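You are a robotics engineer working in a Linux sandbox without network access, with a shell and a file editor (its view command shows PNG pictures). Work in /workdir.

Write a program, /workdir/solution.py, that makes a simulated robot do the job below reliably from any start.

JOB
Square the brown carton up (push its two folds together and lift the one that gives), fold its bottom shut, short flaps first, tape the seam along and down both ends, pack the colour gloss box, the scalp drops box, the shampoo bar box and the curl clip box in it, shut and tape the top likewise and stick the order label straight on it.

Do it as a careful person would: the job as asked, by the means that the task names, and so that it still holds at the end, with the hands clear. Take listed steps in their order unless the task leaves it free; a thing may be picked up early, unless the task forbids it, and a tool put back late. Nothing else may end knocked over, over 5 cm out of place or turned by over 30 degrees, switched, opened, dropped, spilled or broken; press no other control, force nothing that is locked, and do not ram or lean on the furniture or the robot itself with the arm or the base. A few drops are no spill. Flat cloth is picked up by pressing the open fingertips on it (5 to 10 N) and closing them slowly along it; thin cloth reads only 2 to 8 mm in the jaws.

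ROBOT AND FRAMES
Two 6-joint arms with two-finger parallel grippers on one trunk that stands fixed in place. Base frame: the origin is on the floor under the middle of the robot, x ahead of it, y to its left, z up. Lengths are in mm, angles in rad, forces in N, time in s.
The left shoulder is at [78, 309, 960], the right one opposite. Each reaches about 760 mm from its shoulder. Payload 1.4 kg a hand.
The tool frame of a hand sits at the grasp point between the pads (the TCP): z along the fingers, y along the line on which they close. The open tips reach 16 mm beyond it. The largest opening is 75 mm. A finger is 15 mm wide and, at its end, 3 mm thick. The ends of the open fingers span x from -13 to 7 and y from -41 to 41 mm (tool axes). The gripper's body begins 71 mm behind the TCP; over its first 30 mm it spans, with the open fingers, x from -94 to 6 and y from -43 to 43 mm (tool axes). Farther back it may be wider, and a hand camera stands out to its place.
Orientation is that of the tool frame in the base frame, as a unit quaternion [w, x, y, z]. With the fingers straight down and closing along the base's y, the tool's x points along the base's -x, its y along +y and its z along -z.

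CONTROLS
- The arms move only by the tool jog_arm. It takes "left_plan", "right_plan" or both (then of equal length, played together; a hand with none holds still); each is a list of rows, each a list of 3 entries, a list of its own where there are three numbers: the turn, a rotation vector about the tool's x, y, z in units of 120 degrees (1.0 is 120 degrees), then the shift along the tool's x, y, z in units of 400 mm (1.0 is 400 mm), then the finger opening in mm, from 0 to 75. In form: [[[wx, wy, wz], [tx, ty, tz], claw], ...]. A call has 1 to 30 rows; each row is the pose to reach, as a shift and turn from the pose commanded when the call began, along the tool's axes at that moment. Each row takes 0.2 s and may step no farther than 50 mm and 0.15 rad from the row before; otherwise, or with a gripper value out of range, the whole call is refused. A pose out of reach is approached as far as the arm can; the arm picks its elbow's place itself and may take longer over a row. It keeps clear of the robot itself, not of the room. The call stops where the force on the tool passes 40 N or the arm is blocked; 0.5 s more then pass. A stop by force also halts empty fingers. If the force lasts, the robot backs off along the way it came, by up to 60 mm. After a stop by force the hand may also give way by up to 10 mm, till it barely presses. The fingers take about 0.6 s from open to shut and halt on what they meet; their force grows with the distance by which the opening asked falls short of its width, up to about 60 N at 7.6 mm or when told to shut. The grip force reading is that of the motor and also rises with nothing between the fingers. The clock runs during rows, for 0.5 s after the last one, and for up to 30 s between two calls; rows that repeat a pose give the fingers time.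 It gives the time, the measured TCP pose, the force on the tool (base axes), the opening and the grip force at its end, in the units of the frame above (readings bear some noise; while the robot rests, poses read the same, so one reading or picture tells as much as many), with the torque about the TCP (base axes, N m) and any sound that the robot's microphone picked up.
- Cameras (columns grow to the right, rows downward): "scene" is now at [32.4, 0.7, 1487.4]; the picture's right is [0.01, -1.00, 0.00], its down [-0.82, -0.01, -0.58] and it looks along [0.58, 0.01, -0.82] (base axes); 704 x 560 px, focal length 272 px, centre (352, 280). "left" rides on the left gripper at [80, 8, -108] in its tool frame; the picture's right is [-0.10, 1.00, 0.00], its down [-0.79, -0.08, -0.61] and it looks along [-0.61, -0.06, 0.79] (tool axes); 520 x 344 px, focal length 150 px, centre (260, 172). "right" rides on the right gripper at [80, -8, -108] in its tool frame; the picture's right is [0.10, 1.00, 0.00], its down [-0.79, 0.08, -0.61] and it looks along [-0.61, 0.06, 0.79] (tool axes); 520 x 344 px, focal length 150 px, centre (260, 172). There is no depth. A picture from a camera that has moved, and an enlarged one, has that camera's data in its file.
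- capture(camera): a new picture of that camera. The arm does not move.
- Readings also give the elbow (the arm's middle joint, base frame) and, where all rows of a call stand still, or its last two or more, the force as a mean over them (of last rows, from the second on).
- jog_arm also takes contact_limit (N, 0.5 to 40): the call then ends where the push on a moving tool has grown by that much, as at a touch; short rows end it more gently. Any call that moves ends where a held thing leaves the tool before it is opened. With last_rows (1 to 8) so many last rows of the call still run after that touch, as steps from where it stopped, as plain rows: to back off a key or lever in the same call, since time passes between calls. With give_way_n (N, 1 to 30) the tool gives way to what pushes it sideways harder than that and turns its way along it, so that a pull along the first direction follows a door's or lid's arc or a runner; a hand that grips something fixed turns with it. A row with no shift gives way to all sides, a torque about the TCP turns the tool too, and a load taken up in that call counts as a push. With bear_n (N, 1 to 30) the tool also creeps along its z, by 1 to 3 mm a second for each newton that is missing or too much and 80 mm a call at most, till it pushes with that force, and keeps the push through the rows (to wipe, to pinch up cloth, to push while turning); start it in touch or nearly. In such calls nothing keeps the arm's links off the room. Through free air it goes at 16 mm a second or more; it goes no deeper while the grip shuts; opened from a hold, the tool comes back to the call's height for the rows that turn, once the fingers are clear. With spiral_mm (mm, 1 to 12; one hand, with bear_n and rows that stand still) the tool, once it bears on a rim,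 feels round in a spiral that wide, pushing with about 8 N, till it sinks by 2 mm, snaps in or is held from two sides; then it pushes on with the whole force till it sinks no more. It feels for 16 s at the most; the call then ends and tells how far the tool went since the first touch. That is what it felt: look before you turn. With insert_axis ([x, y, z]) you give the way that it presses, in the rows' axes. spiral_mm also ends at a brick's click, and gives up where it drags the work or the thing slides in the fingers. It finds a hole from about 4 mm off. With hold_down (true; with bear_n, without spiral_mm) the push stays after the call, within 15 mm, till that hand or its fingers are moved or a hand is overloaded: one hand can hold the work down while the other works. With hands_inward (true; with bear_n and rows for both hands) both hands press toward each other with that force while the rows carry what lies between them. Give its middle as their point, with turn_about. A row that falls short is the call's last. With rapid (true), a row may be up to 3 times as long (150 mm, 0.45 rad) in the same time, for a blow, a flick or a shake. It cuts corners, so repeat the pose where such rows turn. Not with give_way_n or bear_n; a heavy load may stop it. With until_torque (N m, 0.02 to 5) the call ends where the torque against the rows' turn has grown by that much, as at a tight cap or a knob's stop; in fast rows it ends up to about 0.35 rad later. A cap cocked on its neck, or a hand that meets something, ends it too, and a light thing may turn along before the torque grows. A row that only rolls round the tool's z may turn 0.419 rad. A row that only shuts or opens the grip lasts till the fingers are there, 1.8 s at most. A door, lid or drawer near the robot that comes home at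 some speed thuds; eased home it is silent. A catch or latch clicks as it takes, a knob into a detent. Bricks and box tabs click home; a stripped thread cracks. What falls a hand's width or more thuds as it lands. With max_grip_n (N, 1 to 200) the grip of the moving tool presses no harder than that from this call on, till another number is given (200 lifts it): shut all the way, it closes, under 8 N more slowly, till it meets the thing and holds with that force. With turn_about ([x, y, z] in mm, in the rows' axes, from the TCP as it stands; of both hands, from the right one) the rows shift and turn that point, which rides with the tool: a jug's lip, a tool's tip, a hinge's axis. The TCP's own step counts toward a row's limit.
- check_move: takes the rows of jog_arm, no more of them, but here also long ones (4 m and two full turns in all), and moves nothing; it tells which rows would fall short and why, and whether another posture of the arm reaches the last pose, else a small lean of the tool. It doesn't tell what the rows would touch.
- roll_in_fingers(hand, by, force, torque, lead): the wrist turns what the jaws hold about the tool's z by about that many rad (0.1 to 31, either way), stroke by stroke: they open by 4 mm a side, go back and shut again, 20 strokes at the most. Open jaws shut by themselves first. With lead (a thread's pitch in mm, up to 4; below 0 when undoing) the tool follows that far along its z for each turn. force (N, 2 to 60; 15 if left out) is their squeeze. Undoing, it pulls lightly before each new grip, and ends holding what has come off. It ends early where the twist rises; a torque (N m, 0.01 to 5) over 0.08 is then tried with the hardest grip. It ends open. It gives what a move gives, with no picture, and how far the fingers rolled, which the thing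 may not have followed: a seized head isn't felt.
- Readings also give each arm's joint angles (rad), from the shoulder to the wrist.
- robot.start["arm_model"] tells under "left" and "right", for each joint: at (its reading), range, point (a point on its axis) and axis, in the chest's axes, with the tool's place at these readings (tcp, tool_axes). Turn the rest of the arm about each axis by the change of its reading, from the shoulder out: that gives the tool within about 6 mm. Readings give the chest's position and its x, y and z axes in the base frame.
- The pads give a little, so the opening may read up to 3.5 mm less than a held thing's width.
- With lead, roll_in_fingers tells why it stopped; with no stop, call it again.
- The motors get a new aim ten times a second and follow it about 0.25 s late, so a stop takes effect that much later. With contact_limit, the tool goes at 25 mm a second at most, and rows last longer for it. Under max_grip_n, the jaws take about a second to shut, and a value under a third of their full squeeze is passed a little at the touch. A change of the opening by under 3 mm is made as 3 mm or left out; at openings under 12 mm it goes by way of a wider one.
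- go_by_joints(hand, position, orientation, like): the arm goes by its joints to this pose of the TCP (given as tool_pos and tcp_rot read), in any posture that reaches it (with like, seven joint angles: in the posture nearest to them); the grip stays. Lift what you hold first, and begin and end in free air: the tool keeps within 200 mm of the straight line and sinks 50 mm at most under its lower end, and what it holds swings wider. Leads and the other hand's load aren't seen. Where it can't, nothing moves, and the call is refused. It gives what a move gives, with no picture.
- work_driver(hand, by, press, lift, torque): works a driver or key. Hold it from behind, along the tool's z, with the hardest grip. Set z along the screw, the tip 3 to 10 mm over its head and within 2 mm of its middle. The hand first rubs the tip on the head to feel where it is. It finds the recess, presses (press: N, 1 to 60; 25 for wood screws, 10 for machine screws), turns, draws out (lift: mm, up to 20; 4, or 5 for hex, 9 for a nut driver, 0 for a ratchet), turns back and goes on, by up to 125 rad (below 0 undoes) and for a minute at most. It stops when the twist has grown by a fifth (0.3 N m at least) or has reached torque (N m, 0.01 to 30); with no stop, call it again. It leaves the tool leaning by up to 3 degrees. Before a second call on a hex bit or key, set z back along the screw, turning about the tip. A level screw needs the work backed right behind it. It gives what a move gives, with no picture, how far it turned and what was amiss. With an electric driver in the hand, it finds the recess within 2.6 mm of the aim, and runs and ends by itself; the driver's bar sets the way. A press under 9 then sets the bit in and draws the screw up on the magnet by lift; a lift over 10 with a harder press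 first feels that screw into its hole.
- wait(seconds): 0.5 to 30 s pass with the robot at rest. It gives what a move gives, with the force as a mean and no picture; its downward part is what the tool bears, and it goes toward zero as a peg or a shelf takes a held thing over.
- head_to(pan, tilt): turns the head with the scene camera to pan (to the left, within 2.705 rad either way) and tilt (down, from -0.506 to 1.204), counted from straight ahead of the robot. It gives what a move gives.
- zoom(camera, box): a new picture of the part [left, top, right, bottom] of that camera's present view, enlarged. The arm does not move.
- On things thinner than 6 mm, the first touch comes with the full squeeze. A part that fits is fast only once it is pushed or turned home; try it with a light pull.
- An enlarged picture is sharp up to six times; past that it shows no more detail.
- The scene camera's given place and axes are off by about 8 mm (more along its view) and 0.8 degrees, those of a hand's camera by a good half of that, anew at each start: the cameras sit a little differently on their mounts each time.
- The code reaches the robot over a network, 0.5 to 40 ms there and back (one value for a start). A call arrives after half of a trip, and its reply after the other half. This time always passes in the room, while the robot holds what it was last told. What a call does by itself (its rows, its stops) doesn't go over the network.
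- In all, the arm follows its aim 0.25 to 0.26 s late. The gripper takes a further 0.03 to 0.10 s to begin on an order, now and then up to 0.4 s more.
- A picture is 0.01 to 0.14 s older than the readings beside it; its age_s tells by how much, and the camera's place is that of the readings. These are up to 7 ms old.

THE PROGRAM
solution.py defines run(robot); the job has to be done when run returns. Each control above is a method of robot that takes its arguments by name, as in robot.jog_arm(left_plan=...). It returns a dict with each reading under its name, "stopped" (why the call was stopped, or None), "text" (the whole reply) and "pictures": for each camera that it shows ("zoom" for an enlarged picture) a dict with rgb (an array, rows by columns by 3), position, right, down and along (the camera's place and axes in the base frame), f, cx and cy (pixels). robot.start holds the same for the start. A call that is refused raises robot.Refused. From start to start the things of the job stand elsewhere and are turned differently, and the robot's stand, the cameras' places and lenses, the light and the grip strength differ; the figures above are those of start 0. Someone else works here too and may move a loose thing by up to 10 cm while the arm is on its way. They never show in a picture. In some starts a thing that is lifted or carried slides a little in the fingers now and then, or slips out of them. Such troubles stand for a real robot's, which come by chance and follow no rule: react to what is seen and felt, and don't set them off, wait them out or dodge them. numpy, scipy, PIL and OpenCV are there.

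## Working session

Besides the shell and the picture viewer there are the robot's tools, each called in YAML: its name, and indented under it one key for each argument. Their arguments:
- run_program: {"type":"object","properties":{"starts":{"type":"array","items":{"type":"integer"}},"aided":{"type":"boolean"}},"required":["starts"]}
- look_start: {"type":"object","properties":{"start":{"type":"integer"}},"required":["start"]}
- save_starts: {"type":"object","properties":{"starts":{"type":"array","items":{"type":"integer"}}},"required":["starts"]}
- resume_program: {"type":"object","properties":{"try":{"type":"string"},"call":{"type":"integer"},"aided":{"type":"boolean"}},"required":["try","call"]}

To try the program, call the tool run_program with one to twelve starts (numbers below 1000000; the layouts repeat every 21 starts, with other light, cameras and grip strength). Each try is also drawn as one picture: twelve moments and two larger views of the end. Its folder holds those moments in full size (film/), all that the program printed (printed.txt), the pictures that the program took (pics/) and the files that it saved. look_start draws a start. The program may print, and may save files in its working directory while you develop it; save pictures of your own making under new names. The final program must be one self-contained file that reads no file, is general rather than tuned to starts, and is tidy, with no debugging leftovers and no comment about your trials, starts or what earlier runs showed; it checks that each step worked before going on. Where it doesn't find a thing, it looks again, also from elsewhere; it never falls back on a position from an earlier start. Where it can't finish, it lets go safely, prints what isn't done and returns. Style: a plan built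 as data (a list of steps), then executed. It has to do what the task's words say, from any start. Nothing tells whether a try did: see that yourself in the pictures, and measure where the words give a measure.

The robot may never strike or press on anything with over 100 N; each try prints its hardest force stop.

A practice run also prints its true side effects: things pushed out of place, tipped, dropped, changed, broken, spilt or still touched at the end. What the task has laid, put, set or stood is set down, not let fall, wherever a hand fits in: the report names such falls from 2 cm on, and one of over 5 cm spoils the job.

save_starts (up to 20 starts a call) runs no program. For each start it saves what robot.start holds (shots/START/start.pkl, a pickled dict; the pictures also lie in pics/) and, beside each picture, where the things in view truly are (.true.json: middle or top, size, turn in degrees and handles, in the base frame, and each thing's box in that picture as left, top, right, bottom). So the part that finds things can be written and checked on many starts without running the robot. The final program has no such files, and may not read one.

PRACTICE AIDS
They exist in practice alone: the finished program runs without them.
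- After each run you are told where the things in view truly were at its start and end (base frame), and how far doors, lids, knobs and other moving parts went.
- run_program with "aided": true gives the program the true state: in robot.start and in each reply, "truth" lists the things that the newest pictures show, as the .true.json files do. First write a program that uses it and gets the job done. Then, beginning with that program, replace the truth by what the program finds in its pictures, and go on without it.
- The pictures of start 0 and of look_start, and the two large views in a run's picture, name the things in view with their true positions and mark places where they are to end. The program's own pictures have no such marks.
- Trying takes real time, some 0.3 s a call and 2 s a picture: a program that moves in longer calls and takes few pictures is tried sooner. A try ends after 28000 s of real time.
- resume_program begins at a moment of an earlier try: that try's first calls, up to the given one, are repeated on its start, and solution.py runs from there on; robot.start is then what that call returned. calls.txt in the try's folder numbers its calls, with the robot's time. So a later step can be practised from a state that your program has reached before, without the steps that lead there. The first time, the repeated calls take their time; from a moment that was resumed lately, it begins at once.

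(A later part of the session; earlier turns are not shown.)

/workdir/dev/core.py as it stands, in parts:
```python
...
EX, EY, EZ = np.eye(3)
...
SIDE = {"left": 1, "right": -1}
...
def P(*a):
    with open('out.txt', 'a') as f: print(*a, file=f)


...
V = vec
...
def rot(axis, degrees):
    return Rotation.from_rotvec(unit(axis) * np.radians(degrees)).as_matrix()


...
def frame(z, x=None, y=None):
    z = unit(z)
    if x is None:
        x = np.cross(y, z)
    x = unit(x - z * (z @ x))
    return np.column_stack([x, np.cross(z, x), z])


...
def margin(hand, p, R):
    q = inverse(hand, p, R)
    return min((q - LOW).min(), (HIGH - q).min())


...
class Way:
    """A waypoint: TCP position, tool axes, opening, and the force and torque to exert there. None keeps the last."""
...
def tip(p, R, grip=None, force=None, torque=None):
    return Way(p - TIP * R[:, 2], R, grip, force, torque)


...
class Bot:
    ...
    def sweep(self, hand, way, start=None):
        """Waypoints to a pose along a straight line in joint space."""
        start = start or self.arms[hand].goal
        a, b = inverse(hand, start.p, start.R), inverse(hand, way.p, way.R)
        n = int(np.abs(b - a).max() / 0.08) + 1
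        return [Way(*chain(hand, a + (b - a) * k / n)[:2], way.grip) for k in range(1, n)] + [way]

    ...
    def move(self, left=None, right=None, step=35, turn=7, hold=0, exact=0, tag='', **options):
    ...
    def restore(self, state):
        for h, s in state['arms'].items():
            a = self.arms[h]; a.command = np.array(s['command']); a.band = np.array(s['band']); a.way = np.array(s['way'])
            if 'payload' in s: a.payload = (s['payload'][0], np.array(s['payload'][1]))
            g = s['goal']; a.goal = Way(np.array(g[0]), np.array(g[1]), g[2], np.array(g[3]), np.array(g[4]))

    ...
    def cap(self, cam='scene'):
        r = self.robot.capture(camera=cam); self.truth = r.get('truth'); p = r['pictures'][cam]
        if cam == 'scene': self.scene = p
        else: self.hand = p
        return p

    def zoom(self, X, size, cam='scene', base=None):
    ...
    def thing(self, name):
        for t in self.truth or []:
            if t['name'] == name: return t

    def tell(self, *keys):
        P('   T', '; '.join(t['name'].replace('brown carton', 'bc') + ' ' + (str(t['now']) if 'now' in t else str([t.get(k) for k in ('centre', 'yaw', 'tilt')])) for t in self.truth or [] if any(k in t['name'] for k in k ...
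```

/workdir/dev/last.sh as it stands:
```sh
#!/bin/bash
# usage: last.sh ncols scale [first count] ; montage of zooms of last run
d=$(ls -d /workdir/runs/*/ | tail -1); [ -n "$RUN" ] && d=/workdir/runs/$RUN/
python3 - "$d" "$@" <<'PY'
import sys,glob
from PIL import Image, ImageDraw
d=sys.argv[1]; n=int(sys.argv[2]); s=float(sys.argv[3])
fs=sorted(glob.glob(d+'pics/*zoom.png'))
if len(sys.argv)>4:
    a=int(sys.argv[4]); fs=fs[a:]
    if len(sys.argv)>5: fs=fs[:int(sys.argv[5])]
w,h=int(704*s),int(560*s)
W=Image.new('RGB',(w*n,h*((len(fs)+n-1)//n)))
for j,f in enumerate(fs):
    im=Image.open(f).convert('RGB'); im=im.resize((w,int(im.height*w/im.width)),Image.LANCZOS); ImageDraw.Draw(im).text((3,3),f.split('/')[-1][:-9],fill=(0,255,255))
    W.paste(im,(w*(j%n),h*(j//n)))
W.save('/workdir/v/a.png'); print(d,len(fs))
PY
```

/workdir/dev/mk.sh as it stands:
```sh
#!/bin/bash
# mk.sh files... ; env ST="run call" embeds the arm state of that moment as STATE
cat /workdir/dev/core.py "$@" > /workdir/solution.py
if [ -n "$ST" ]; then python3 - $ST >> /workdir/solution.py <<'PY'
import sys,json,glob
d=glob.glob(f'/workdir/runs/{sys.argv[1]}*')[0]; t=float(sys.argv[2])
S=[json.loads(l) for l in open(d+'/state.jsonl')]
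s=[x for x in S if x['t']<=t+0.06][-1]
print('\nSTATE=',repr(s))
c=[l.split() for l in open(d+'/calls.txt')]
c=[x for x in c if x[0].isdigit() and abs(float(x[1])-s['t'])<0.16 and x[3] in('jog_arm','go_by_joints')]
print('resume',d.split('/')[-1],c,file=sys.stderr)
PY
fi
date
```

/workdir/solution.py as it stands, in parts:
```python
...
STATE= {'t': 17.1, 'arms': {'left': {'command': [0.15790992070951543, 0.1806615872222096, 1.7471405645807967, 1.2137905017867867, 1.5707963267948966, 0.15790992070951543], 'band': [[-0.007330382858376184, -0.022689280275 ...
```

resume_program:
  try: "019_start12"
  call: 19
  aided: true

```text
start 12: the program ran to its end; ended at 59 s after 24 calls; force stops 0; side effects: po carton left is still touched; po gun is still touched; picture: runs/020_start12/film.png
truly, at the start (base frame, mm): brown carton middle [440.0, -145.0, 742.0], turned -90.0 degrees; colour gloss box middle [359.0, 245.0, 758.0], turned 14.0 degrees; brown carton inside top [398.0, -145.0, 818.0], turned -90.0 degrees; scalp drops box middle [491.0, 96.0, 758.0], turned 84.0 degrees; shampoo bar box middle [310.0, 81.0, 755.0], turned -53.0 degrees; curl clip box middle [533.0, 201.0, 752.0], turned -28.0 degrees; order label middle [590.0, 80.0, 815.0], turned -90.0 degrees; brown carton left bottom flap middle [358.0, -110.0, 748.0], turned to 0.0 degrees (shut 90.0, open 0.0); brown carton front bottom flap middle [354.0, -145.0, 742.0], turned to 0.0 degrees (shut 90.0, open 0.0); brown carton left wall middle [440.0, -110.0, 748.0], turned to 2.0 degrees (shut 90.0, open 0.0); brown carton back bottom flap middle [354.0, -295.0, 751.0], turned to 0.0 degrees (shut 90.0, open 0.0); brown carton left top flap middle [522.0, -110.0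, 748.0], turned to 0.0 degrees (shut 90.0, open 0.0); brown carton front top flap middle [526.0, -145.0, 742.0], turned to 0.0 degrees (shut 90.0, open 0.0); brown carton back wall middle [440.0, -295.0, 751.0], turned to 178.0 degrees (shut 90.0, open 0.0); brown carton back top flap middle [526.0, -295.0, 751.0], turned to 0.0 degrees (shut 90.0, open 0.0); label feeder middle [616.0, 80.0, 777.0], turned -90.0 degrees
truly, at the end (base frame, mm): brown carton middle [441.0, -146.0, 742.0], turned -90.0 degrees; colour gloss box middle [359.0, 245.0, 758.0], turned 14.0 degrees; brown carton inside top [399.0, -146.0, 818.0], turned -90.0 degrees; scalp drops box middle [491.0, 96.0, 758.0], turned 84.0 degrees; shampoo bar box middle [310.0, 81.0, 755.0], turned -53.0 degrees; curl clip box middle [533.0, 201.0, 752.0], turned -28.0 degrees; order label middle [590.0, 80.0, 815.0], turned -90.0 degrees; brown carton left wall middle [442.0, -111.0, 748.0], turned to 2.0 degrees (shut 90.0, open 0.0); red tape gun middle [477.0, -187.0, 944.0], turned -84.0 degrees; brown carton left top flap middle [524.0, -112.0, 748.0], turned to 0.0 degrees (shut 90.0, open 0.0); brown carton left bottom flap middle [359.0, -111.0, 748.0], turned to 0.0 degrees (shut 90.0, open 0.0); brown carton front top flap middle [528.0, -147.0, 742.0], turned to 0.0 degrees (shut 90.0, open 0.0); brown carton front bottom flap middle [355.0, -146.0, 742.0], turned to 0.0 degrees (shut 90.0, open 0.0); label feeder middle [616.0, 80.0, 777.0], turned -90.0 degrees; brown carton back wall middle [441.0, -296.0, 751.0], turned to 178.0 degrees (shut 90.0, open 0.0); brown carton back top flap middle [527.0, -297.0, 751.0], turned to 0.5 degrees (shut 90.0, open 0.0)
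truly, parts that move: brown carton left bottom flap turns from 90 (shut) to 0 (open) degrees: 0 at the start, 0 to 0 on the way, 0 at the end; brown carton front bottom flap turns from 90 (shut) to 0 (open) degrees: 0 at the start, 0 to 0 on the way, 0 at the end; brown carton left wall turns from 90 (shut) to 0 (open) degrees: 2 at the start, 2 to 2 on the way, 2 at the end; brown carton back bottom flap turns from 90 (shut) to 0 (open) degrees: 0 at the start, 0 to 0 on the way, 0 at the end; brown carton left top flap turns from 90 (shut) to 0 (open) degrees: 0 at the start, 0 to 0 on the way, 0 at the end; brown carton front top flap turns from 90 (shut) to 0 (open) degrees: 0 at the start, 0 to 0 on the way, 0 at the end; brown carton back wall turns from 90 (shut) to 0 (open) degrees: 178 at the start, 178 to 178 on the way, 178 at the end; brown carton back top flap turns from 90 (shut) to 0 (open) degrees: 0 at the start, 0 to 0.5 on the way, 0.5 at the end
```

```bash
cd /workdir && dev/last.sh 4 0.55 && cat $(ls -d runs/*/ | tail -1)out.txt | cut -c1-330
```

```text
/workdir/runs/020_start12/ 8
up t=20.0 r p=[ 418.9 -561.2  961.9] e=[ 1.1  0.7 -3.1] re=[ 0.3  0.1 -0. ] F=[ 0.7  0.4 -9.3] w=21.8
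posed t=34.5 r p=[ 496.4 -312.9 1064.8] e=[ 2.3 -0.2  8.7] re=[ 0.3 -1.   0. ] F=[ 9.  -0.9 -0.3] w=21.8
{'name': 'red tape gun', 'centre': [493.0, -353.0, 1022.0], 'size': [307.0, 125.0, 58.0], 'yaw': -85.0, 'tilt': 90, 'foot_top_z': [858.0, 1186.0], 'handles': [[487.0, -291.0, 1094.0]]}
near(2) t=44.6 r p=[ 494.8 -312.4  972.3] e=[0.7 0.3 1.2] re=[ 0.  -0.2  0.2] F=[ 9.4  1.1 -6.6] w=21.8
{'name': 'red tape gun', 'centre': [491.0, -351.0, 930.0], 'size': [307.0, 125.0, 58.0], 'yaw': -86.0, 'tilt': 89, 'foot_top_z': [766.0, 1095.0], 'handles': [[486.0, -289.0, 1002.0]]}
down t=46.8 r p=[ 495.2 -316.1  948.2] e=[ 1.1 -3.4  5.1] re=[-2.3 -0.7 -0.1] F=[-0.6 -0.1  5.9] w=21.8
{'name': 'red tape gun', 'centre': [493.0, -355.0, 911.0], 'size': [307.0, 125.0, 58.0], 'yaw': -85.0, 'tilt': 90, 'foot_top_z': [748.0, 1073.0], 'handles': [[487.0, -290.0, 980.0]]}
[-0.  -0.7 -9.1 -0.4 -2.1  0. ]
30 t=49.0 r p=[ 492.9 -288.5  947.1] e=[ 1.4 -5.7  4. ] re=[-2.2 -0.7 -0.1] F=[-7.1 -3.2  0.8] w=21.8
{'name': 'red tape gun', 'centre': [490.0, -331.0, 910.0], 'size': [307.0, 125.0, 58.0], 'yaw': -85.0, 'tilt': 90, 'foot_top_z': [748.0, 1073.0], 'handles': [[484.0, -265.0, 979.0]]}
[12.2  6.9 -0.  -0.2  1.7 -1.8]
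60 t=51.2 r p=[ 489.5 -258.2  946.1] e=[ 0.6 -5.3  3. ] re=[-2.3 -0.6 -0.2] F=[-6.7 -4.7  0.7] w=21.8
{'name': 'red tape gun', 'centre': [487.0, -301.0, 910.0], 'size': [307.0, 125.0, 58.0], 'yaw': -85.0, 'tilt': 90, 'foot_top_z': [748.0, 1073.0], 'handles': [[481.0, -235.0, 978.0]]}
[12.2  7.8  0.2 -0.3  1.9 -2. ]
90 t=53.4 r p=[ 486.4 -229.   945. ] e=[ 0.1 -6.   1.9] re=[-2.3 -0.1 -0.4] F=[-6.3 -6.1  0.6] w=21.8
{'name': 'red tape gun', 'centre': [484.0, -273.0, 910.0], 'size': [307.0, 125.0, 58.0], 'yaw': -86.0, 'tilt': 89, 'foot_top_z': [748.0, 1072.0], 'handles': [[479.0, -206.0, 978.0]]}
[10.4  8.  -0.9 -0.4  1.5 -1.9]
off t=56.4 r p=[ 482.7 -183.8  970.1] e=[-0.1 -0.7 -1. ] re=[ 0.3 -0.1  0.1] F=[  1.5  -1.2 -10.4] w=21.8
{'name': 'red tape gun', 'centre': [480.0, -226.0, 931.0], 'size': [307.0, 125.0, 58.0], 'yaw': -85.0, 'tilt': 89, 'foot_top_z': [767.0, 1094.0], 'handles': [[474.0, -163.0, 1001.0]]}
[-1.1  3.8 15.1 -0.1  2.7 -1. ]
off t=59.2 r p=[ 479.4 -144.1  981. ] e=[ 0.1 -0.8 -0.1] re=[ 0.2 -0.4  0.1] F=[-6.9 -6.3 -3.7] w=21.8
{'name': 'red tape gun', 'centre': [477.0, -187.0, 944.0], 'size': [307.0, 125.0, 58.0], 'yaw': -84.0, 'tilt': 90, 'foot_top_z': [781.0, 1107.0], 'handles': [[470.0, -123.0, 1014.0]]}
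[12.  13.   7.6 -1.1  3.  -2.9]
['brown carton', 'colour gloss box', 'brown carton inside', 'scalp drops box', 'shampoo bar box', 'curl clip box', 'order label', 'brown carton left wall', 'red tape gun', 'brown carton left top flap', 'brown carton left bottom flap', 'brown carton front top flap', 'brown carton front bottom flap', 'label feeder', 'brown carton 
```

View /workdir/v/a.png

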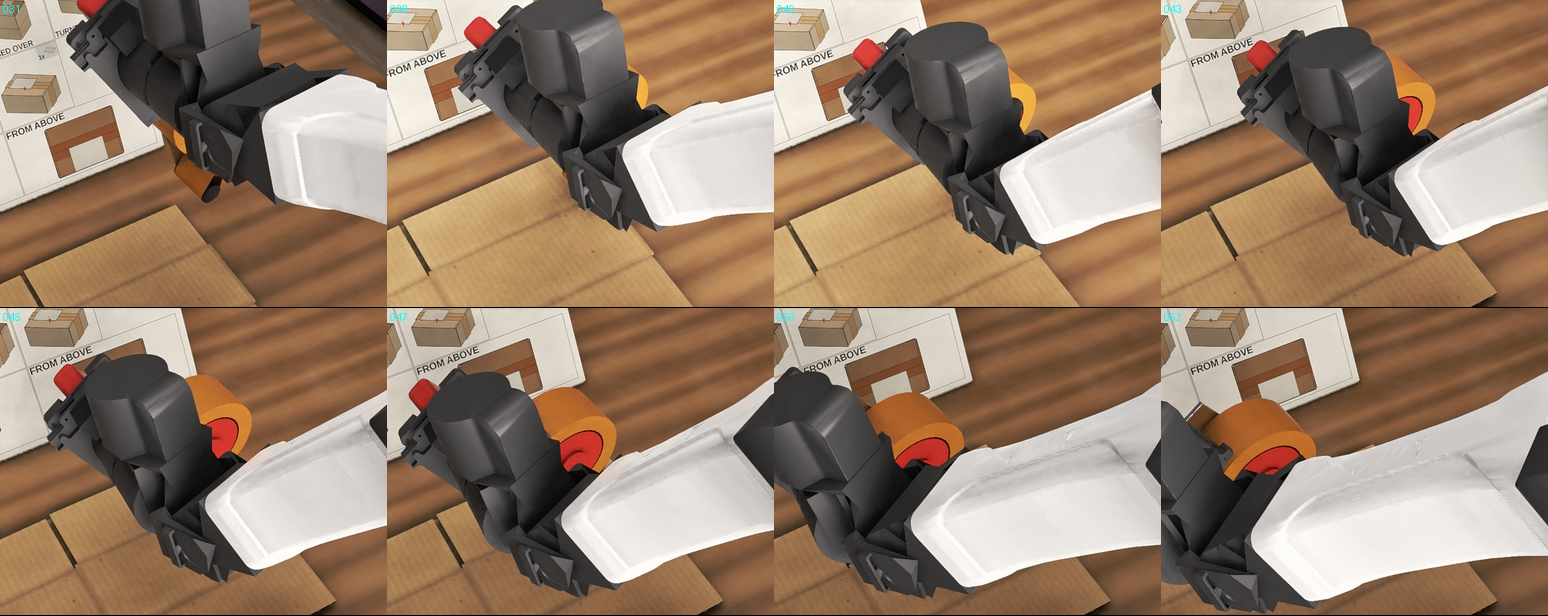

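```bash
cd /workdir && ls runs/020_start12/film; python3 -c "
from PIL import Image; import glob
for f in sorted(glob.glob('runs/020_start12/film/*'))[-3:]+['runs/020_start12/film.png']: print(f,Image.open(f).size)"
```

```text
00_0s.png
01_6s.png
02_11s.png
03_17s.png
04_27s.png
05_33s.png
06_33s.png
07_35s.png
08_42s.png
09_49s.png
10_56s.png
11_59s.png
runs/020_start12/film/09_49s.png (640, 400)
runs/020_start12/film/10_56s.png (640, 400)
runs/020_start12/film/11_59s.png (640, 400)
runs/020_start12/film.png (1280, 1000)
```

View /workdir/runs/020_start12/film.png

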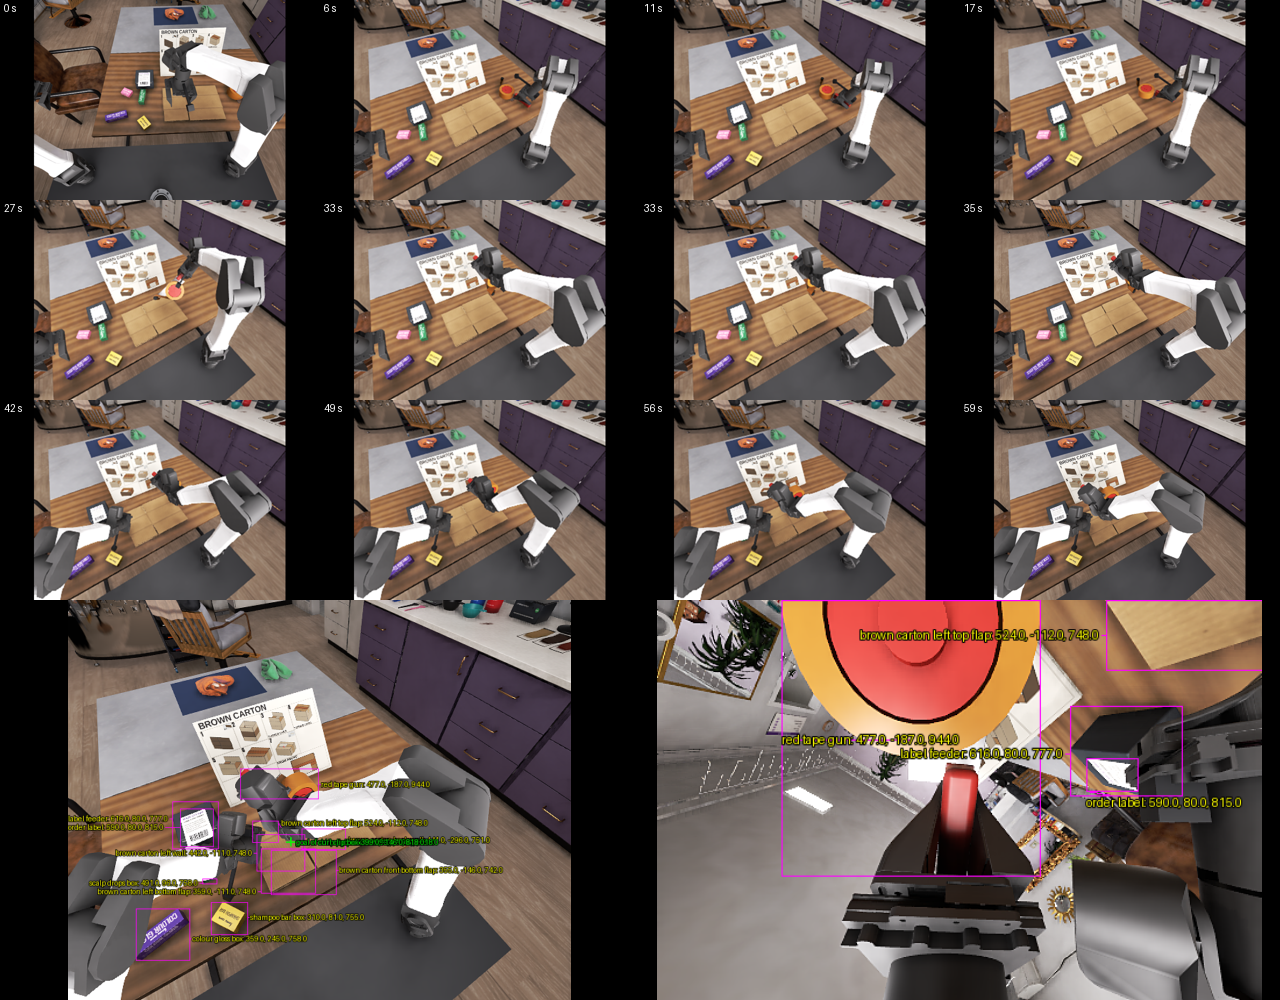

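```bash
cd /workdir && cat > dev/e13b.py <<'E'
def gunpose(roller,d,p,tau=20,ug=-50):
    p=np.radians(p); t=np.radians(tau)
    u=-d*np.cos(p)-EZ*np.sin(p); w=-d*np.sin(p)+EZ*np.cos(p); n=np.cross(u,w)
    return roller-(141.5-ug)*u+32.5*w, frame(-n*np.cos(t)+u*np.sin(t),y=-w)
def run(robot):
    b=Bot(robot); b.restore(STATE)
    d=rot(EZ,95)@EX
    S=V(500,-380,752+12)
    def see(s):
        b.zoom(S+d*(s-20)+V(0,0,10),260,'left'); b.tell('back wall')
    RL=frame(V(1,-0.5,-0.5),x=V(0,0,-1))
    b.move(left=Way(b.left.goal.p+V(0,0,100),force=V(0,0,0)))
    RL=frame(V(0.6,-0.6,-0.25),x=V(-1,1,-3))
    b.move(left=b.sweep('left',Way(V(330,-170,900),frame(V(0.6,-0.5,-0.6),x=V(-0.6,0.5,-1.2)),75)),tag='L')
    b.move(left=b.sweep('left',Way(V(380,-170,830),frame(V(0.6,-0.6,-0.5),x=V(-0.6,-0.6,0.4)),75)),tag='L')
    b.cap('left'); see(0)
    b.move(right=Way(*gunpose(S+V(0,0,-3),d,60),force=V(0,0,-4)),step=5,hold=2,tag='down'); see(0)
    for s in (20,50,80):
        b.move(right=Way(*gunpose(S+V(0,0,-3)+s*d,d,60),force=V(0,0,-4)),step=5,hold=2,tag=str(s)); see(s)
    b.move(right=Way(*gunpose(S+V(0,0,15)+95*d,d,60),force=V(0,0,0)),step=5,hold=2,tag='off'); see(95)
    b.move(right=Way(*gunpose(S+V(0,0,15)+125*d,d,60),force=V(0,0,0)),step=5,hold=2,tag='off'); see(100)
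    b.move(right=Way(*gunpose(S+V(0,0,75)+100*d,d,60),force=V(0,0,0)),step=5,hold=2,tag='off'); see(100)
E
ST="020 44.6" dev/mk.sh dev/e13b.py; python3 - <<'E'
import sys; sys.path.insert(0,'/workdir/dev')
from core import *
for p,R in ((V(330,-170,900),frame(V(0.6,-0.5,-0.6),x=V(-0.6,0.5,-1.2))),(V(380,-170,830),frame(V(0.6,-0.6,-0.5),x=V(-0.6,-0.6,0.4)))):
    print(margin('left',p,R),p+R@V(80,8,-108),R@V(-.61,-.06,.79))
E
```

```text
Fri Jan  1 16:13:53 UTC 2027
1.194164429974495 [231.9 -77.8 902.4] [ 0.7 -0.7  0. ]
0.021130788280451007 [ 267.8 -166.9  904.4] [ 0.8 -0.  -0.6]resume 020_start12 [['30', '44.6', 's', 'jog_arm']]
```

```bash
cd /workdir && sed -i '/V(380,-170,830)/d; s/V(330,-170,900)/V(340,-170,830)/; s/b.cap(.left.); see(0)/see(0)/' dev/e13b.py && ST="020 44.6" dev/mk.sh dev/e13b.py
```

```text
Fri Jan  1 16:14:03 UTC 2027resume 020_start12 [['30', '44.6', 's', 'jog_arm']]
```

resume_program:
  try: "020_start12"
  call: 30
  aided: true

```text
start 12: the program ran to its end; ended at 65 s after 25 calls; force stops 0; side effects: po gun is still touched; picture: runs/021_start12/film.png
truly, at the start (base frame, mm): brown carton middle [440.0, -145.0, 742.0], turned -90.0 degrees; colour gloss box middle [359.0, 245.0, 758.0], turned 14.0 degrees; brown carton inside top [398.0, -145.0, 818.0], turned -90.0 degrees; scalp drops box middle [491.0, 96.0, 758.0], turned 84.0 degrees; shampoo bar box middle [310.0, 81.0, 755.0], turned -53.0 degrees; curl clip box middle [533.0, 201.0, 752.0], turned -28.0 degrees; order label middle [590.0, 80.0, 815.0], turned -90.0 degrees; brown carton left bottom flap middle [358.0, -110.0, 748.0], turned to 0.0 degrees (shut 90.0, open 0.0); brown carton front bottom flap middle [354.0, -145.0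, 742.0], turned to 0.0 degrees (shut 90.0, open 0.0); brown carton left wall middle [440.0, -110.0, 748.0], turned to 2.0 degrees (shut 90.0, open 0.0); brown carton back bottom flap middle [354.0, -295.0, 751.0], turned to 0.0 degrees (shut 90.0, open 0.0); brown carton left top flap middle [522.0, -110.0, 748.0], turned to 0.0 degrees (shut 90.0, open 0.0); brown carton front top flap middle [526.0, -145.0, 742.0], turned to 0.0 degrees (shut 90.0, open 0.0); brown carton back wall middle [440.0, -295.0, 751.0], turned to 178.0 degrees (shut 90.0, open 0.0); brown carton back top flap middle [526.0, -295.0, 751.0], turned to 0.0 degrees (shut 90.0, open 0.0); label feeder middle [616.0, 80.0, 777.0], turned -90.0 degrees
truly, at the end (base frame, mm): colour gloss box middle [359.0, 245.0, 758.0], turned 14.0 degrees; brown carton inside top [396.0, -144.0, 818.0], turned -89.0 degrees; scalp drops box middle [491.0, 96.0, 758.0], turned 84.0 degrees; curl clip box middle [533.0, 201.0, 752.0], turned -28.0 degrees; order label middle [590.0, 80.0, 815.0], turned -90.0 degrees; red tape gun middle [486.0, -252.0, 978.0], turned -81.0 degrees; brown carton front bottom flap middle [352.0, -144.0, 742.0], turned to 0.0 degrees (shut 90.0, open 0.0); brown carton left bottom flap middle [355.0, -109.0, 748.0], turned to 0.0 degrees (shut 90.0, open 0.0); brown carton back bottom flap middle [354.0, -294.0, 751.0], turned to 0.0 degrees (shut 90.0, open 0.0); brown carton left wall middle [438.0, -108.0, 748.0], turned to 2.0 degrees (shut 90.0, open 0.0); brown carton right bottom flap middle [359.0, -329.0, 744.0], turned to -0.0 degrees (shut 90.0, open 0.0); brown carton back wall middle [440.0, -293.0, 751.0], turned to 178.0 degrees (shut 90.0, open 0.0); brown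 carton front top flap middle [524.0, -142.0, 742.0], turned to 0.0 degrees (shut 90.0, open 0.0); brown carton left top flap middle [520.0, -107.0, 748.0], turned to 0.0 degrees (shut 90.0, open 0.0); brown carton back top flap middle [527.0, -292.0, 751.0], turned to 0.3 degrees (shut 90.0, open 0.0); carton leaflet middle [769.0, -240.0, 873.0], turned -90.0 degrees
truly, parts that move: brown carton left bottom flap turns from 90 (shut) to 0 (open) degrees: 0 at the start, 0 to 0 on the way, 0 at the end; brown carton front bottom flap turns from 90 (shut) to 0 (open) degrees: 0 at the start, 0 to 0 on the way, 0 at the end; brown carton left wall turns from 90 (shut) to 0 (open) degrees: 2 at the start, 2 to 2 on the way, 2 at the end; brown carton back bottom flap turns from 90 (shut) to 0 (open) degrees: 0 at the start, 0 to 0 on the way, 0 at the end; brown carton left top flap turns from 90 (shut) to 0 (open) degrees: 0 at the start, 0 to 0 on the way, 0 at the end; brown carton front top flap turns from 90 (shut) to 0 (open) degrees: 0 at the start, 0 to 0 on the way, 0 at the end; brown carton back wall turns from 90 (shut) to 0 (open) degrees: 178 at the start, 178 to 178 on the way, 178 at the end; brown carton back top flap turns from 90 (shut) to 0 (open) degrees: 0 at the start, 0 to 0.3 on the way, 0.3 at the end
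```

```bash
cd /workdir && dev/last.sh 3 0.73 && cat $(ls -d runs/*/ | tail -1)out.txt | cut -c1-330
```

```text
/workdir/runs/021_start12/ 8
L t=47.9 l p=[ 331.9 -169.1  825.5] e=[-8.1  0.9 -4.5] re=[ 1.1  1.1 -1.7] F=[-0.1 -0.7  3.8] w=74.5
   T bc back wall 178.0
down t=50.1 r p=[ 494.8 -311.9  946.4] e=[0.7 0.8 3.3] re=[-2.  -0.2  1.1] F=[-0.3 -0.9  7.1] w=21.8
   T bc back wall 178.0
20 t=52.0 r p=[ 492.  -299.3  944.8] e=[-0.4 -6.6  1.7] re=[-2.9 -0.1 -0.5] F=[-6.1 -3.2  1.4] w=21.8
   T bc back wall 178.0
50 t=54.2 r p=[ 489.1 -270.8  944.5] e=[-0.7 -8.   1.4] re=[-3.   0.3 -0.6] F=[-6.2 -4.6  2.1] w=21.8
   T bc back wall 178.0
80 t=56.4 r p=[ 486.5 -241.5  944.5] e=[-0.6 -8.5  1.4] re=[-3.   0.4 -0.6] F=[-5.4 -5.5  2. ] w=21.8
   T bc back wall 178.0
off t=58.5 r p=[ 486.3 -218.7  961.2] e=[ 0.5 -0.7  0.1] re=[ 0.1 -0.1  0.3] F=[  0.9  -2.1 -10.7] w=21.8
   T bc back wall 178.0
off t=60.7 r p=[ 484.6 -192.5  962.8] e=[ 1.4 -4.4  1.7] re=[ 0.7 -0.3 -0.3] F=[-6.8 -7.5 -2.9] w=21.8
   T bc back wall 178.0
off t=64.5 r p=[ 484.8 -211.4 1020.2] e=[-0.6  1.6 -0.9] re=[0.3 0.2 0.2] F=[ 0.8  1.3 -9.7] w=21.8
   T bc back wall 178.0
```

View /workdir/v/a.png

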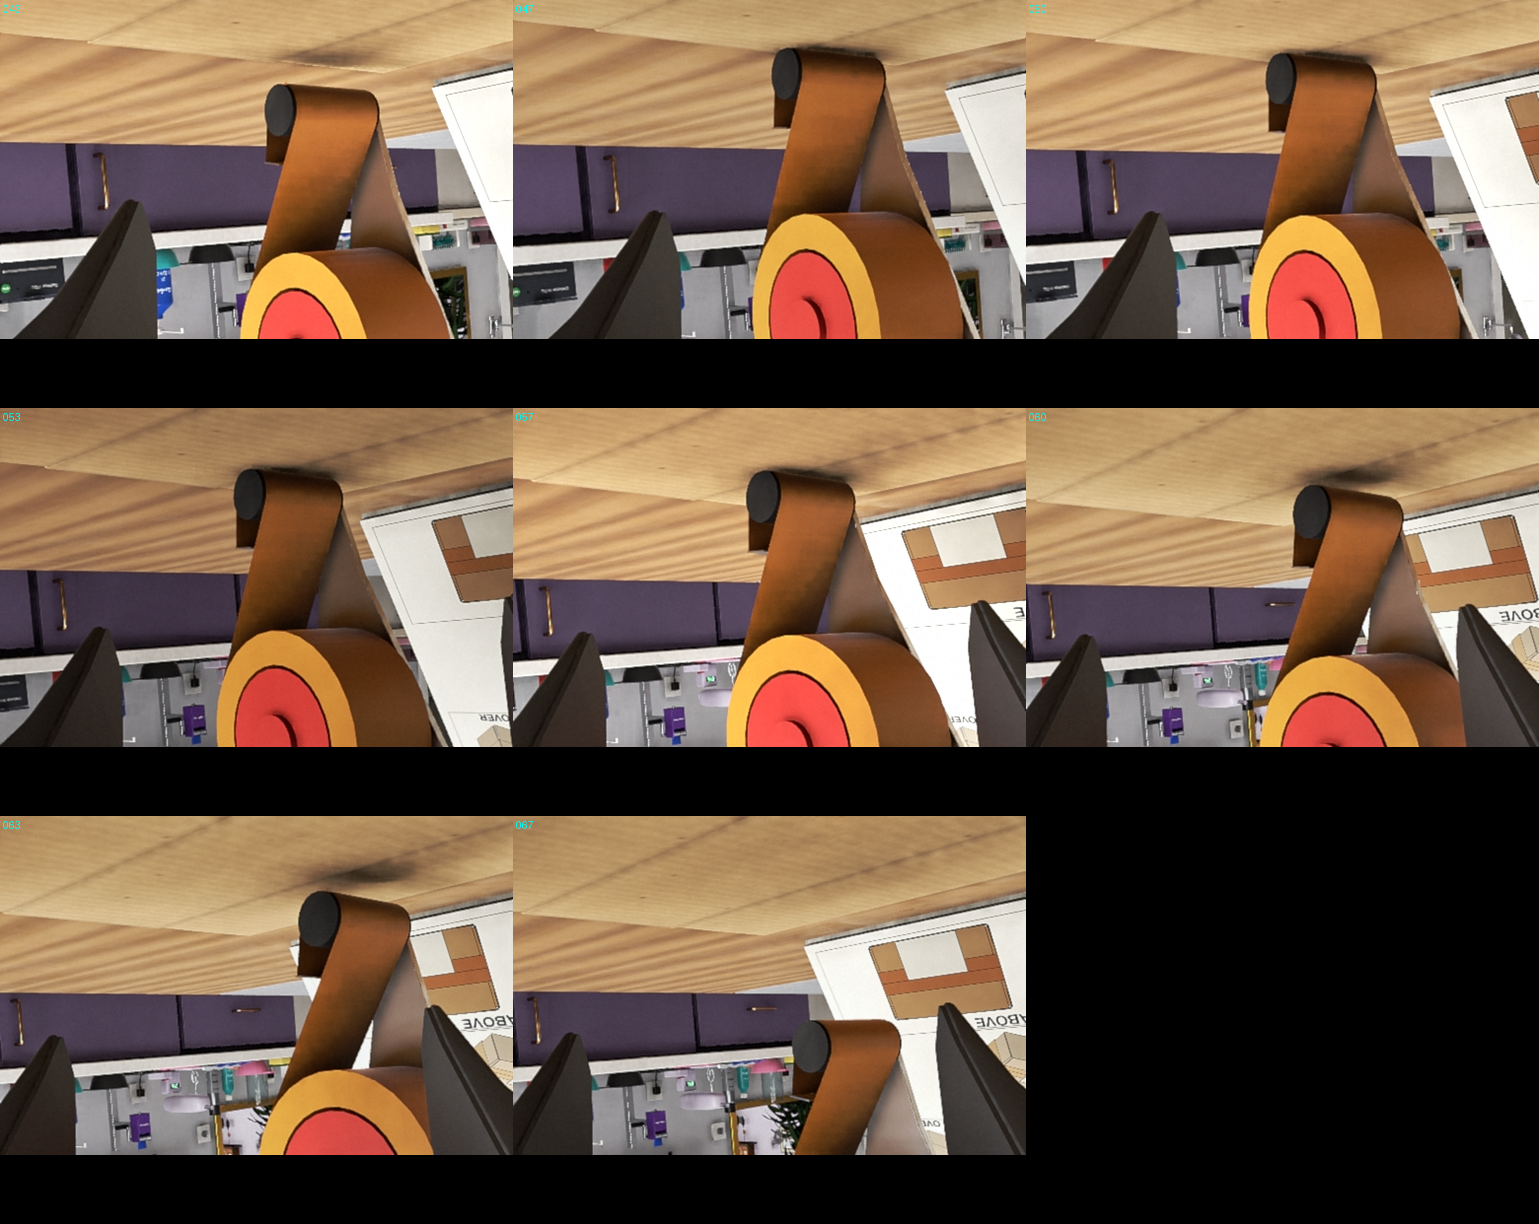

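```bash
cd /workdir
cat > dev/e13b.py <<'E'
def gunway(roller,d,p,F=V(0,0,0),tau=20,ug=-50):
    p=np.radians(p); t=np.radians(tau)
    u=-d*np.cos(p)-EZ*np.sin(p); w=-d*np.sin(p)+EZ*np.cos(p); n=np.cross(u,w)
    tcp=roller-(141.5-ug)*u+32.5*w
    return Way(tcp, frame(-n*np.cos(t)+u*np.sin(t),y=-w),force=F,torque=np.cross(roller-tcp,F)/1000)
def run(robot):
    b=Bot(robot); b.restore(STATE)
    d=rot(EZ,95)@EX
    S=V(450,-385,752+12)
    def see(s):
        b.zoom(S+d*(s-20)+V(0,0,10),220,'left'); P(b.thing('red tape gun'))
    b.move(right=gunway(S+V(0,0,25),d,60),step=10,exact=1)
    b.move(right=gunway(S,d,60,V(0,0,-6)),step=5,hold=2,tag='down')
    b.move(right=gunway(S+25*d,d,60,V(0,1,-6)),step=5,hold=2,tag='6N'); see(25)
    b.move(right=gunway(S+25*d,d,60,V(0,1,-14)),step=5,hold=2,tag='14N')
    b.move(right=gunway(S+50*d,d,60,V(0,2,-14)),step=5,hold=2,tag='14N'); see(50)
    b.move(right=gunway(S+50*d,d,95,V(0,0,-10)),step=5,turn=3,hold=2,tag='95'); see(50)
    b.move(right=gunway(S+75*d,d,95,V(0,1,-10)),step=5,turn=3,hold=2,tag='95'); see(75)
    b.move(right=gunway(S+75*d,d,30,V(0,0,-6)),step=5,turn=3,hold=2,tag='30'); see(75)
    b.move(right=gunway(S+100*d,d,30,V(0,1,-6)),step=5,turn=3,hold=2,tag='30'); see(100)
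E
ST="021 47.9" dev/mk.sh dev/e13b.py
```

```text
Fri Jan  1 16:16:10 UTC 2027resume 021_start12 [['32', '47.9', 's', 'jog_arm']]
```

resume_program:
  try: "021_start12"
  call: 32
  aided: true

```text
start 12: the program ran to its end; ended at 74 s after 23 calls; force stops 0; side effects: po gun is still touched; picture: runs/022_start12/film.png
truly, at the start (base frame, mm): brown carton middle [440.0, -145.0, 742.0], turned -90.0 degrees; colour gloss box middle [359.0, 245.0, 758.0], turned 14.0 degrees; brown carton inside top [398.0, -145.0, 818.0], turned -90.0 degrees; scalp drops box middle [491.0, 96.0, 758.0], turned 84.0 degrees; shampoo bar box middle [310.0, 81.0, 755.0], turned -53.0 degrees; curl clip box middle [533.0, 201.0, 752.0], turned -28.0 degrees; order label middle [590.0, 80.0, 815.0], turned -90.0 degrees; brown carton left bottom flap middle [358.0, -110.0, 748.0], turned to 0.0 degrees (shut 90.0, open 0.0); brown carton front bottom flap middle [354.0, -145.0, 742.0], turned to 0.0 degrees (shut 90.0, open 0.0); brown carton left wall middle [440.0, -110.0, 748.0], turned to 2.0 degrees (shut 90.0, open 0.0); brown carton back bottom flap middle [354.0, -295.0, 751.0], turned to 0.0 degrees (shut 90.0, open 0.0); brown carton left top flap middle [522.0, -110.0, 748.0], turned to 0.0 degrees (shut 90.0, open 0.0); brown carton front top flap middle [526.0, -145.0, 742.0], turned to 0.0 degrees (shut 90.0, open 0.0); brown carton back wall middle [440.0, -295.0, 751.0], turned to 178.0 degrees (shut 90.0, open 0.0); brown carton back top flap middle [526.0, -295.0, 751.0], turned to 0.0 degrees (shut 90.0, open 0.0); label feeder middle [616.0, 80.0, 777.0], turned -90.0 degrees
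truly, at the end (base frame, mm): colour gloss box middle [359.0, 245.0, 758.0], turned 14.0 degrees; brown carton inside top [396.0, -146.0, 822.0], turned -89.0 degrees; scalp drops box middle [491.0, 96.0, 758.0], turned 84.0 degrees; curl clip box middle [533.0, 201.0, 752.0], turned -28.0 degrees; order label middle [590.0, 80.0, 815.0], turned -90.0 degrees; red tape gun middle [463.0, -285.0, 910.0], turned -71.0 degrees; brown carton front bottom flap middle [352.0, -144.0, 746.0], turned to 0.0 degrees (shut 90.0, open 0.0); brown carton left bottom flap middle [355.0, -109.0, 753.0], turned to 0.0 degrees (shut 90.0, open 0.0); brown carton back bottom flap middle [354.0, -294.0, 749.0], turned to 0.0 degrees (shut 90.0, open 0.0); brown carton left wall middle [438.0, -108.0, 753.0], turned to 2.0 degrees (shut 90.0, open 0.0); brown carton right bottom flap middle [359.0, -329.0, 742.0], turned to 0.0 degrees (shut 90.0, open 0.0); brown carton back wall middle [440.0, -293.0, 749.0], turned to 178.0 degrees (shut 90.0, open 0.0); brown carton back top flap middle [527.0, -292.0, 749.0], turned to 0.0 degrees (shut 90.0, open 0.0); brown carton front top flap middle [524.0, -142.0, 746.0], turned to 0.0 degrees (shut 90.0, open 0.0); brown carton left top flap middle [520.0, -107.0, 753.0], turned to 0.0 degrees (shut 90.0, open 0.0); carton leaflet middle [769.0, -240.0, 873.0], turned -90.0 degrees
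truly, parts that move: brown carton left bottom flap turns from 90 (shut) to 0 (open) degrees: 0 at the start, 0 to 0 on the way, 0 at the end; brown carton front bottom flap turns from 90 (shut) to 0 (open) degrees: 0 at the start, 0 to 0 on the way, 0 at the end; brown carton left wall turns from 90 (shut) to 0 (open) degrees: 2 at the start, 2 to 2 on the way, 2 at the end; brown carton back bottom flap turns from 90 (shut) to 0 (open) degrees: 0 at the start, 0 to 0 on the way, 0 at the end; brown carton left top flap turns from 90 (shut) to 0 (open) degrees: 0 at the start, 0 to 0 on the way, 0 at the end; brown carton front top flap turns from 90 (shut) to 0 (open) degrees: 0 at the start, 0 to 0 on the way, 0 at the end; brown carton back wall turns from 90 (shut) to 0 (open) degrees: 178 at the start, 178 to 178 on the way, 178 at the end; brown carton back top flap turns from 90 (shut) to 0 (open) degrees: 0 at the start, 0 to 0 on the way, 0 at the end
```

```bash
cd /workdir && sed -i 's/im=Image.open(f).convert(.RGB.); im=/im=Image.open(f).convert("RGB"); im=im.rotate(180) if im.width==520 and os.environ.get("FLIP") else im; im=/; s/^import sys,glob/import sys,glob,os/; s/^w,h=int(704\*s),int(560\*s)/w=int(704*s); h=max(int(w*Image.open(f).height\/Image.open(f).width) for f in fs)/' dev/last.sh && FLIP=1 dev/last.sh 3 0.6 && cat $(ls -d runs/*/ | tail -1)out.txt | cut -c1-330
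```

```text
/workdir/runs/022_start12/ 6
down t=53.1 r p=[ 444.9 -316.5  946.9] e=[0.8 1.2 0.8] re=[-0.9 -0.2  0.9] F=[-0.9  0.8  8.9] w=21.8
6N t=55.1 r p=[ 442.4 -294.3  946.7] e=[ 0.5 -1.6  0.6] re=[-0.9  0.2  0.1] F=[-4.8 -3.9  2.4] w=21.8
{'name': 'red tape gun', 'centre': [445.0, -338.0, 907.0], 'size': [307.0, 125.0, 58.0], 'yaw': -81.0, 'tilt': 91, 'foot_top_z': [743.0, 1071.0], 'handles': [[436.0, -274.0, 977.0]]}
14N t=56.7 r p=[ 441.1 -293.2  943.2] e=[-0.8 -0.5 -2.9] re=[-0.8  0.5  0.1] F=[ 0.2 -2.5 14.3] w=21.8
14N t=58.7 r p=[ 439.2 -269.8  941.7] e=[-0.6 -2.  -4.4] re=[-1.9  1.4  0.1] F=[-3.5 -6.   9.4] w=21.8
{'name': 'red tape gun', 'centre': [442.0, -316.0, 907.0], 'size': [307.0, 125.0, 58.0], 'yaw': -83.0, 'tilt': 90, 'foot_top_z': [744.0, 1069.0], 'handles': [[434.0, -250.0, 975.0]]}
95 t=64.5 r p=[ 454.6 -394.3  957.6] e=[  4.7 -10.2   5.7] re=[-3.3 -1.4 -1.5] F=[-3.   2.2  4.2] w=21.8
{'name': 'red tape gun', 'centre': [457.0, -408.0, 901.0], 'size': [307.0, 125.0, 58.0], 'yaw': 42.0, 'tilt': 93, 'foot_top_z': [744.0, 1058.0], 'handles': [[452.0, -394.0, 995.0]]}
95 t=66.6 r p=[ 448.6 -360.9  957.9] e=[ 0.9 -1.7  6. ] re=[-0.9 -1.3 -0.2] F=[ 3.8 -4.9  6.4] w=21.8
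{'name': 'red tape gun', 'centre': [450.0, -374.0, 900.0], 'size': [307.0, 125.0, 58.0], 'yaw': 66.0, 'tilt': 92, 'foot_top_z': [741.0, 1059.0], 'handles': [[445.0, -364.0, 994.0]]}
30 t=72.8 r p=[ 454.3 -242.3  948.3] e=[ 23.9 -81.   60.4] re=[30.5 -3.6  3.4] F=[-2.6 -2.1  8.3] w=21.8
{'name': 'red tape gun', 'centre': [463.0, -285.0, 910.0], 'size': [307.0, 125.0, 58.0], 'yaw': -71.0, 'tilt': 97, 'foot_top_z': [744.0, 1076.0], 'handles': [[446.0, -223.0, 980.0]]}
30 t=73.6 r p=[ 454.3 -242.3  948.3] e=[  26.1 -105.9   60.4] re=[30.6 -3.6  3.3] F=[-3.4 -2.6  7.2] w=21.8
{'name': 'red tape gun', 'centre': [463.0, -285.0, 910.0], 'size': [307.0, 125.0, 58.0], 'yaw': -71.0, 'tilt': 97, 'foot_top_z': [744.0, 1076.0], 'handles': [[446.0, -223.0, 980.0]]}
```

View /workdir/v/a.png

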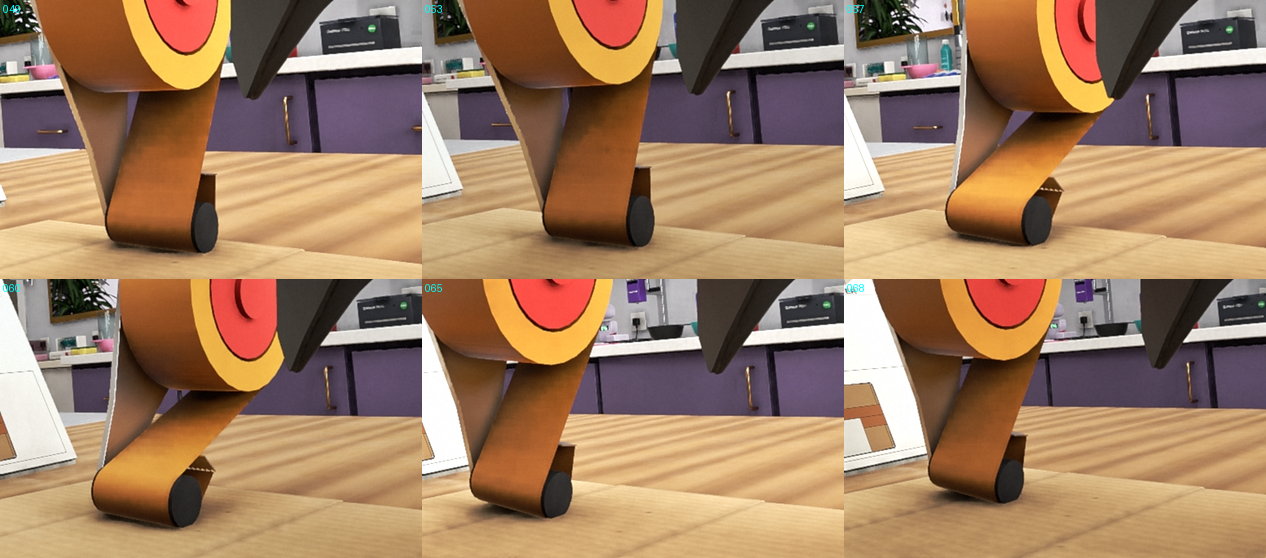

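```bash
cd /workdir
cat > dev/reach2.py <<'E'
import sys; sys.path.insert(0,'/workdir/dev')
from core import *
def hold(hand,a,alpha,beta,cam):
    s=SIDE[hand]; f=np.cross(a,EZ); al=np.radians(alpha)
    along=rot(a,beta)@f
    z=-s*a*np.cos(al)+along*np.sin(al)
    return frame(z,x=-s*a*cam)
def best(hand,c,psi,top=124,hz=95):
    a=rot(EZ,psi)@EX; f=np.cross(a,EZ); s=SIDE[hand]; out=[]
    for cam in (1,-1):
      for alpha in range(20,80,10):
        if cam<0 and alpha>35: continue
        for beta in range(-10,41,10):
            R=hold(hand,a,alpha,beta,cam); m=9
            for k,lift in ((0,0),(20,60),(45,80),(70,75),(90,top-75)):
                Q=rot(a,k); ctr=V(c[0],c[1],740+75+lift)
                p=ctr+Q@(s*112*a-20*f+(hz-75)*EZ)
                w=tip(p,Q@R); m=min(m,margin(hand,w.p,w.R))
            out.append((round(float(m),2),alpha,beta,cam))
    return max(out)
if __name__=='__main__':
  for psi in (75,90,105,120,135):
    for c in ((400,-130),(400,-300),(470,-200),(540,-150),(540,-320)):
        print(psi,c,best('left',c,psi),best('right',c,psi))
E
python3 dev/reach2.py
```

```text
75 (400, -130) (0.3, 20, 20, 1) (0.27, 30, 30, 1)
75 (400, -300) (0.21, 20, 10, -1) (0.08, 50, 10, 1)
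75 (470, -200) (0.12, 20, -10, 1) (0.15, 30, 10, 1)
75 (540, -150) (-0.36, 20, -10, -1) (0.22, 20, 10, 1)
75 (540, -320) (-0.81, 20, -10, -1) (-0.21, 60, 0, 1)
90 (400, -130) (0.35, 30, 40, -1) (0.09, 30, 10, 1)
90 (400, -300) (0.49, 30, 30, -1) (-0.0, 70, 10, 1)
90 (470, -200) (0.3, 20, 40, -1) (-0.1, 60, 10, 1)
90 (540, -150) (0.14, 20, 10, -1) (-0.19, 50, 0, 1)
90 (540, -320) (0.01, 20, -10, -1) (-0.38, 60, -10, 1)
105 (400, -130) (0.26, 30, 40, -1) (0.0, 60, 10, 1)
105 (400, -300) (0.69, 30, 40, -1) (-0.22, 70, 0, 1)
105 (470, -200) (0.51, 30, 40, -1) (-0.24, 70, 0, 1)
105 (540, -150) (0.43, 30, 40, -1) (-0.37, 60, -10, 1)
105 (540, -320) (0.51, 20, 20, -1) (-0.73, 70, -10, 1)
120 (400, -130) (0.4, 30, 40, -1) (-0.19, 60, 0, 1)
120 (400, -300) (0.89, 30, 40, -1) (-0.44, 70, 10, 1)
120 (470, -200) (0.63, 30, 40, -1) (-0.48, 70, 0, 1)
120 (540, -150) (0.59, 30, 40, -1) (-0.77, 70, -10, 1)
120 (540, -320) (0.78, 20, 40, -1) (-1.19, 70, -10, 1)
135 (400, -130) (0.55, 30, 40, -1) (-0.32, 70, 0, 1)
135 (400, -300) (0.67, 20, 40, -1) (-0.56, 70, 10, 1)
135 (470, -200) (0.75, 30, 40, -1) (-0.81, 70, -10, 1)
135 (540, -150) (0.76, 30, 40, -1) (-1.26, 70, -10, 1)
135 (540, -320) (0.88, 20, 40, -1) (-1.56, 70, -10, 1)
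```

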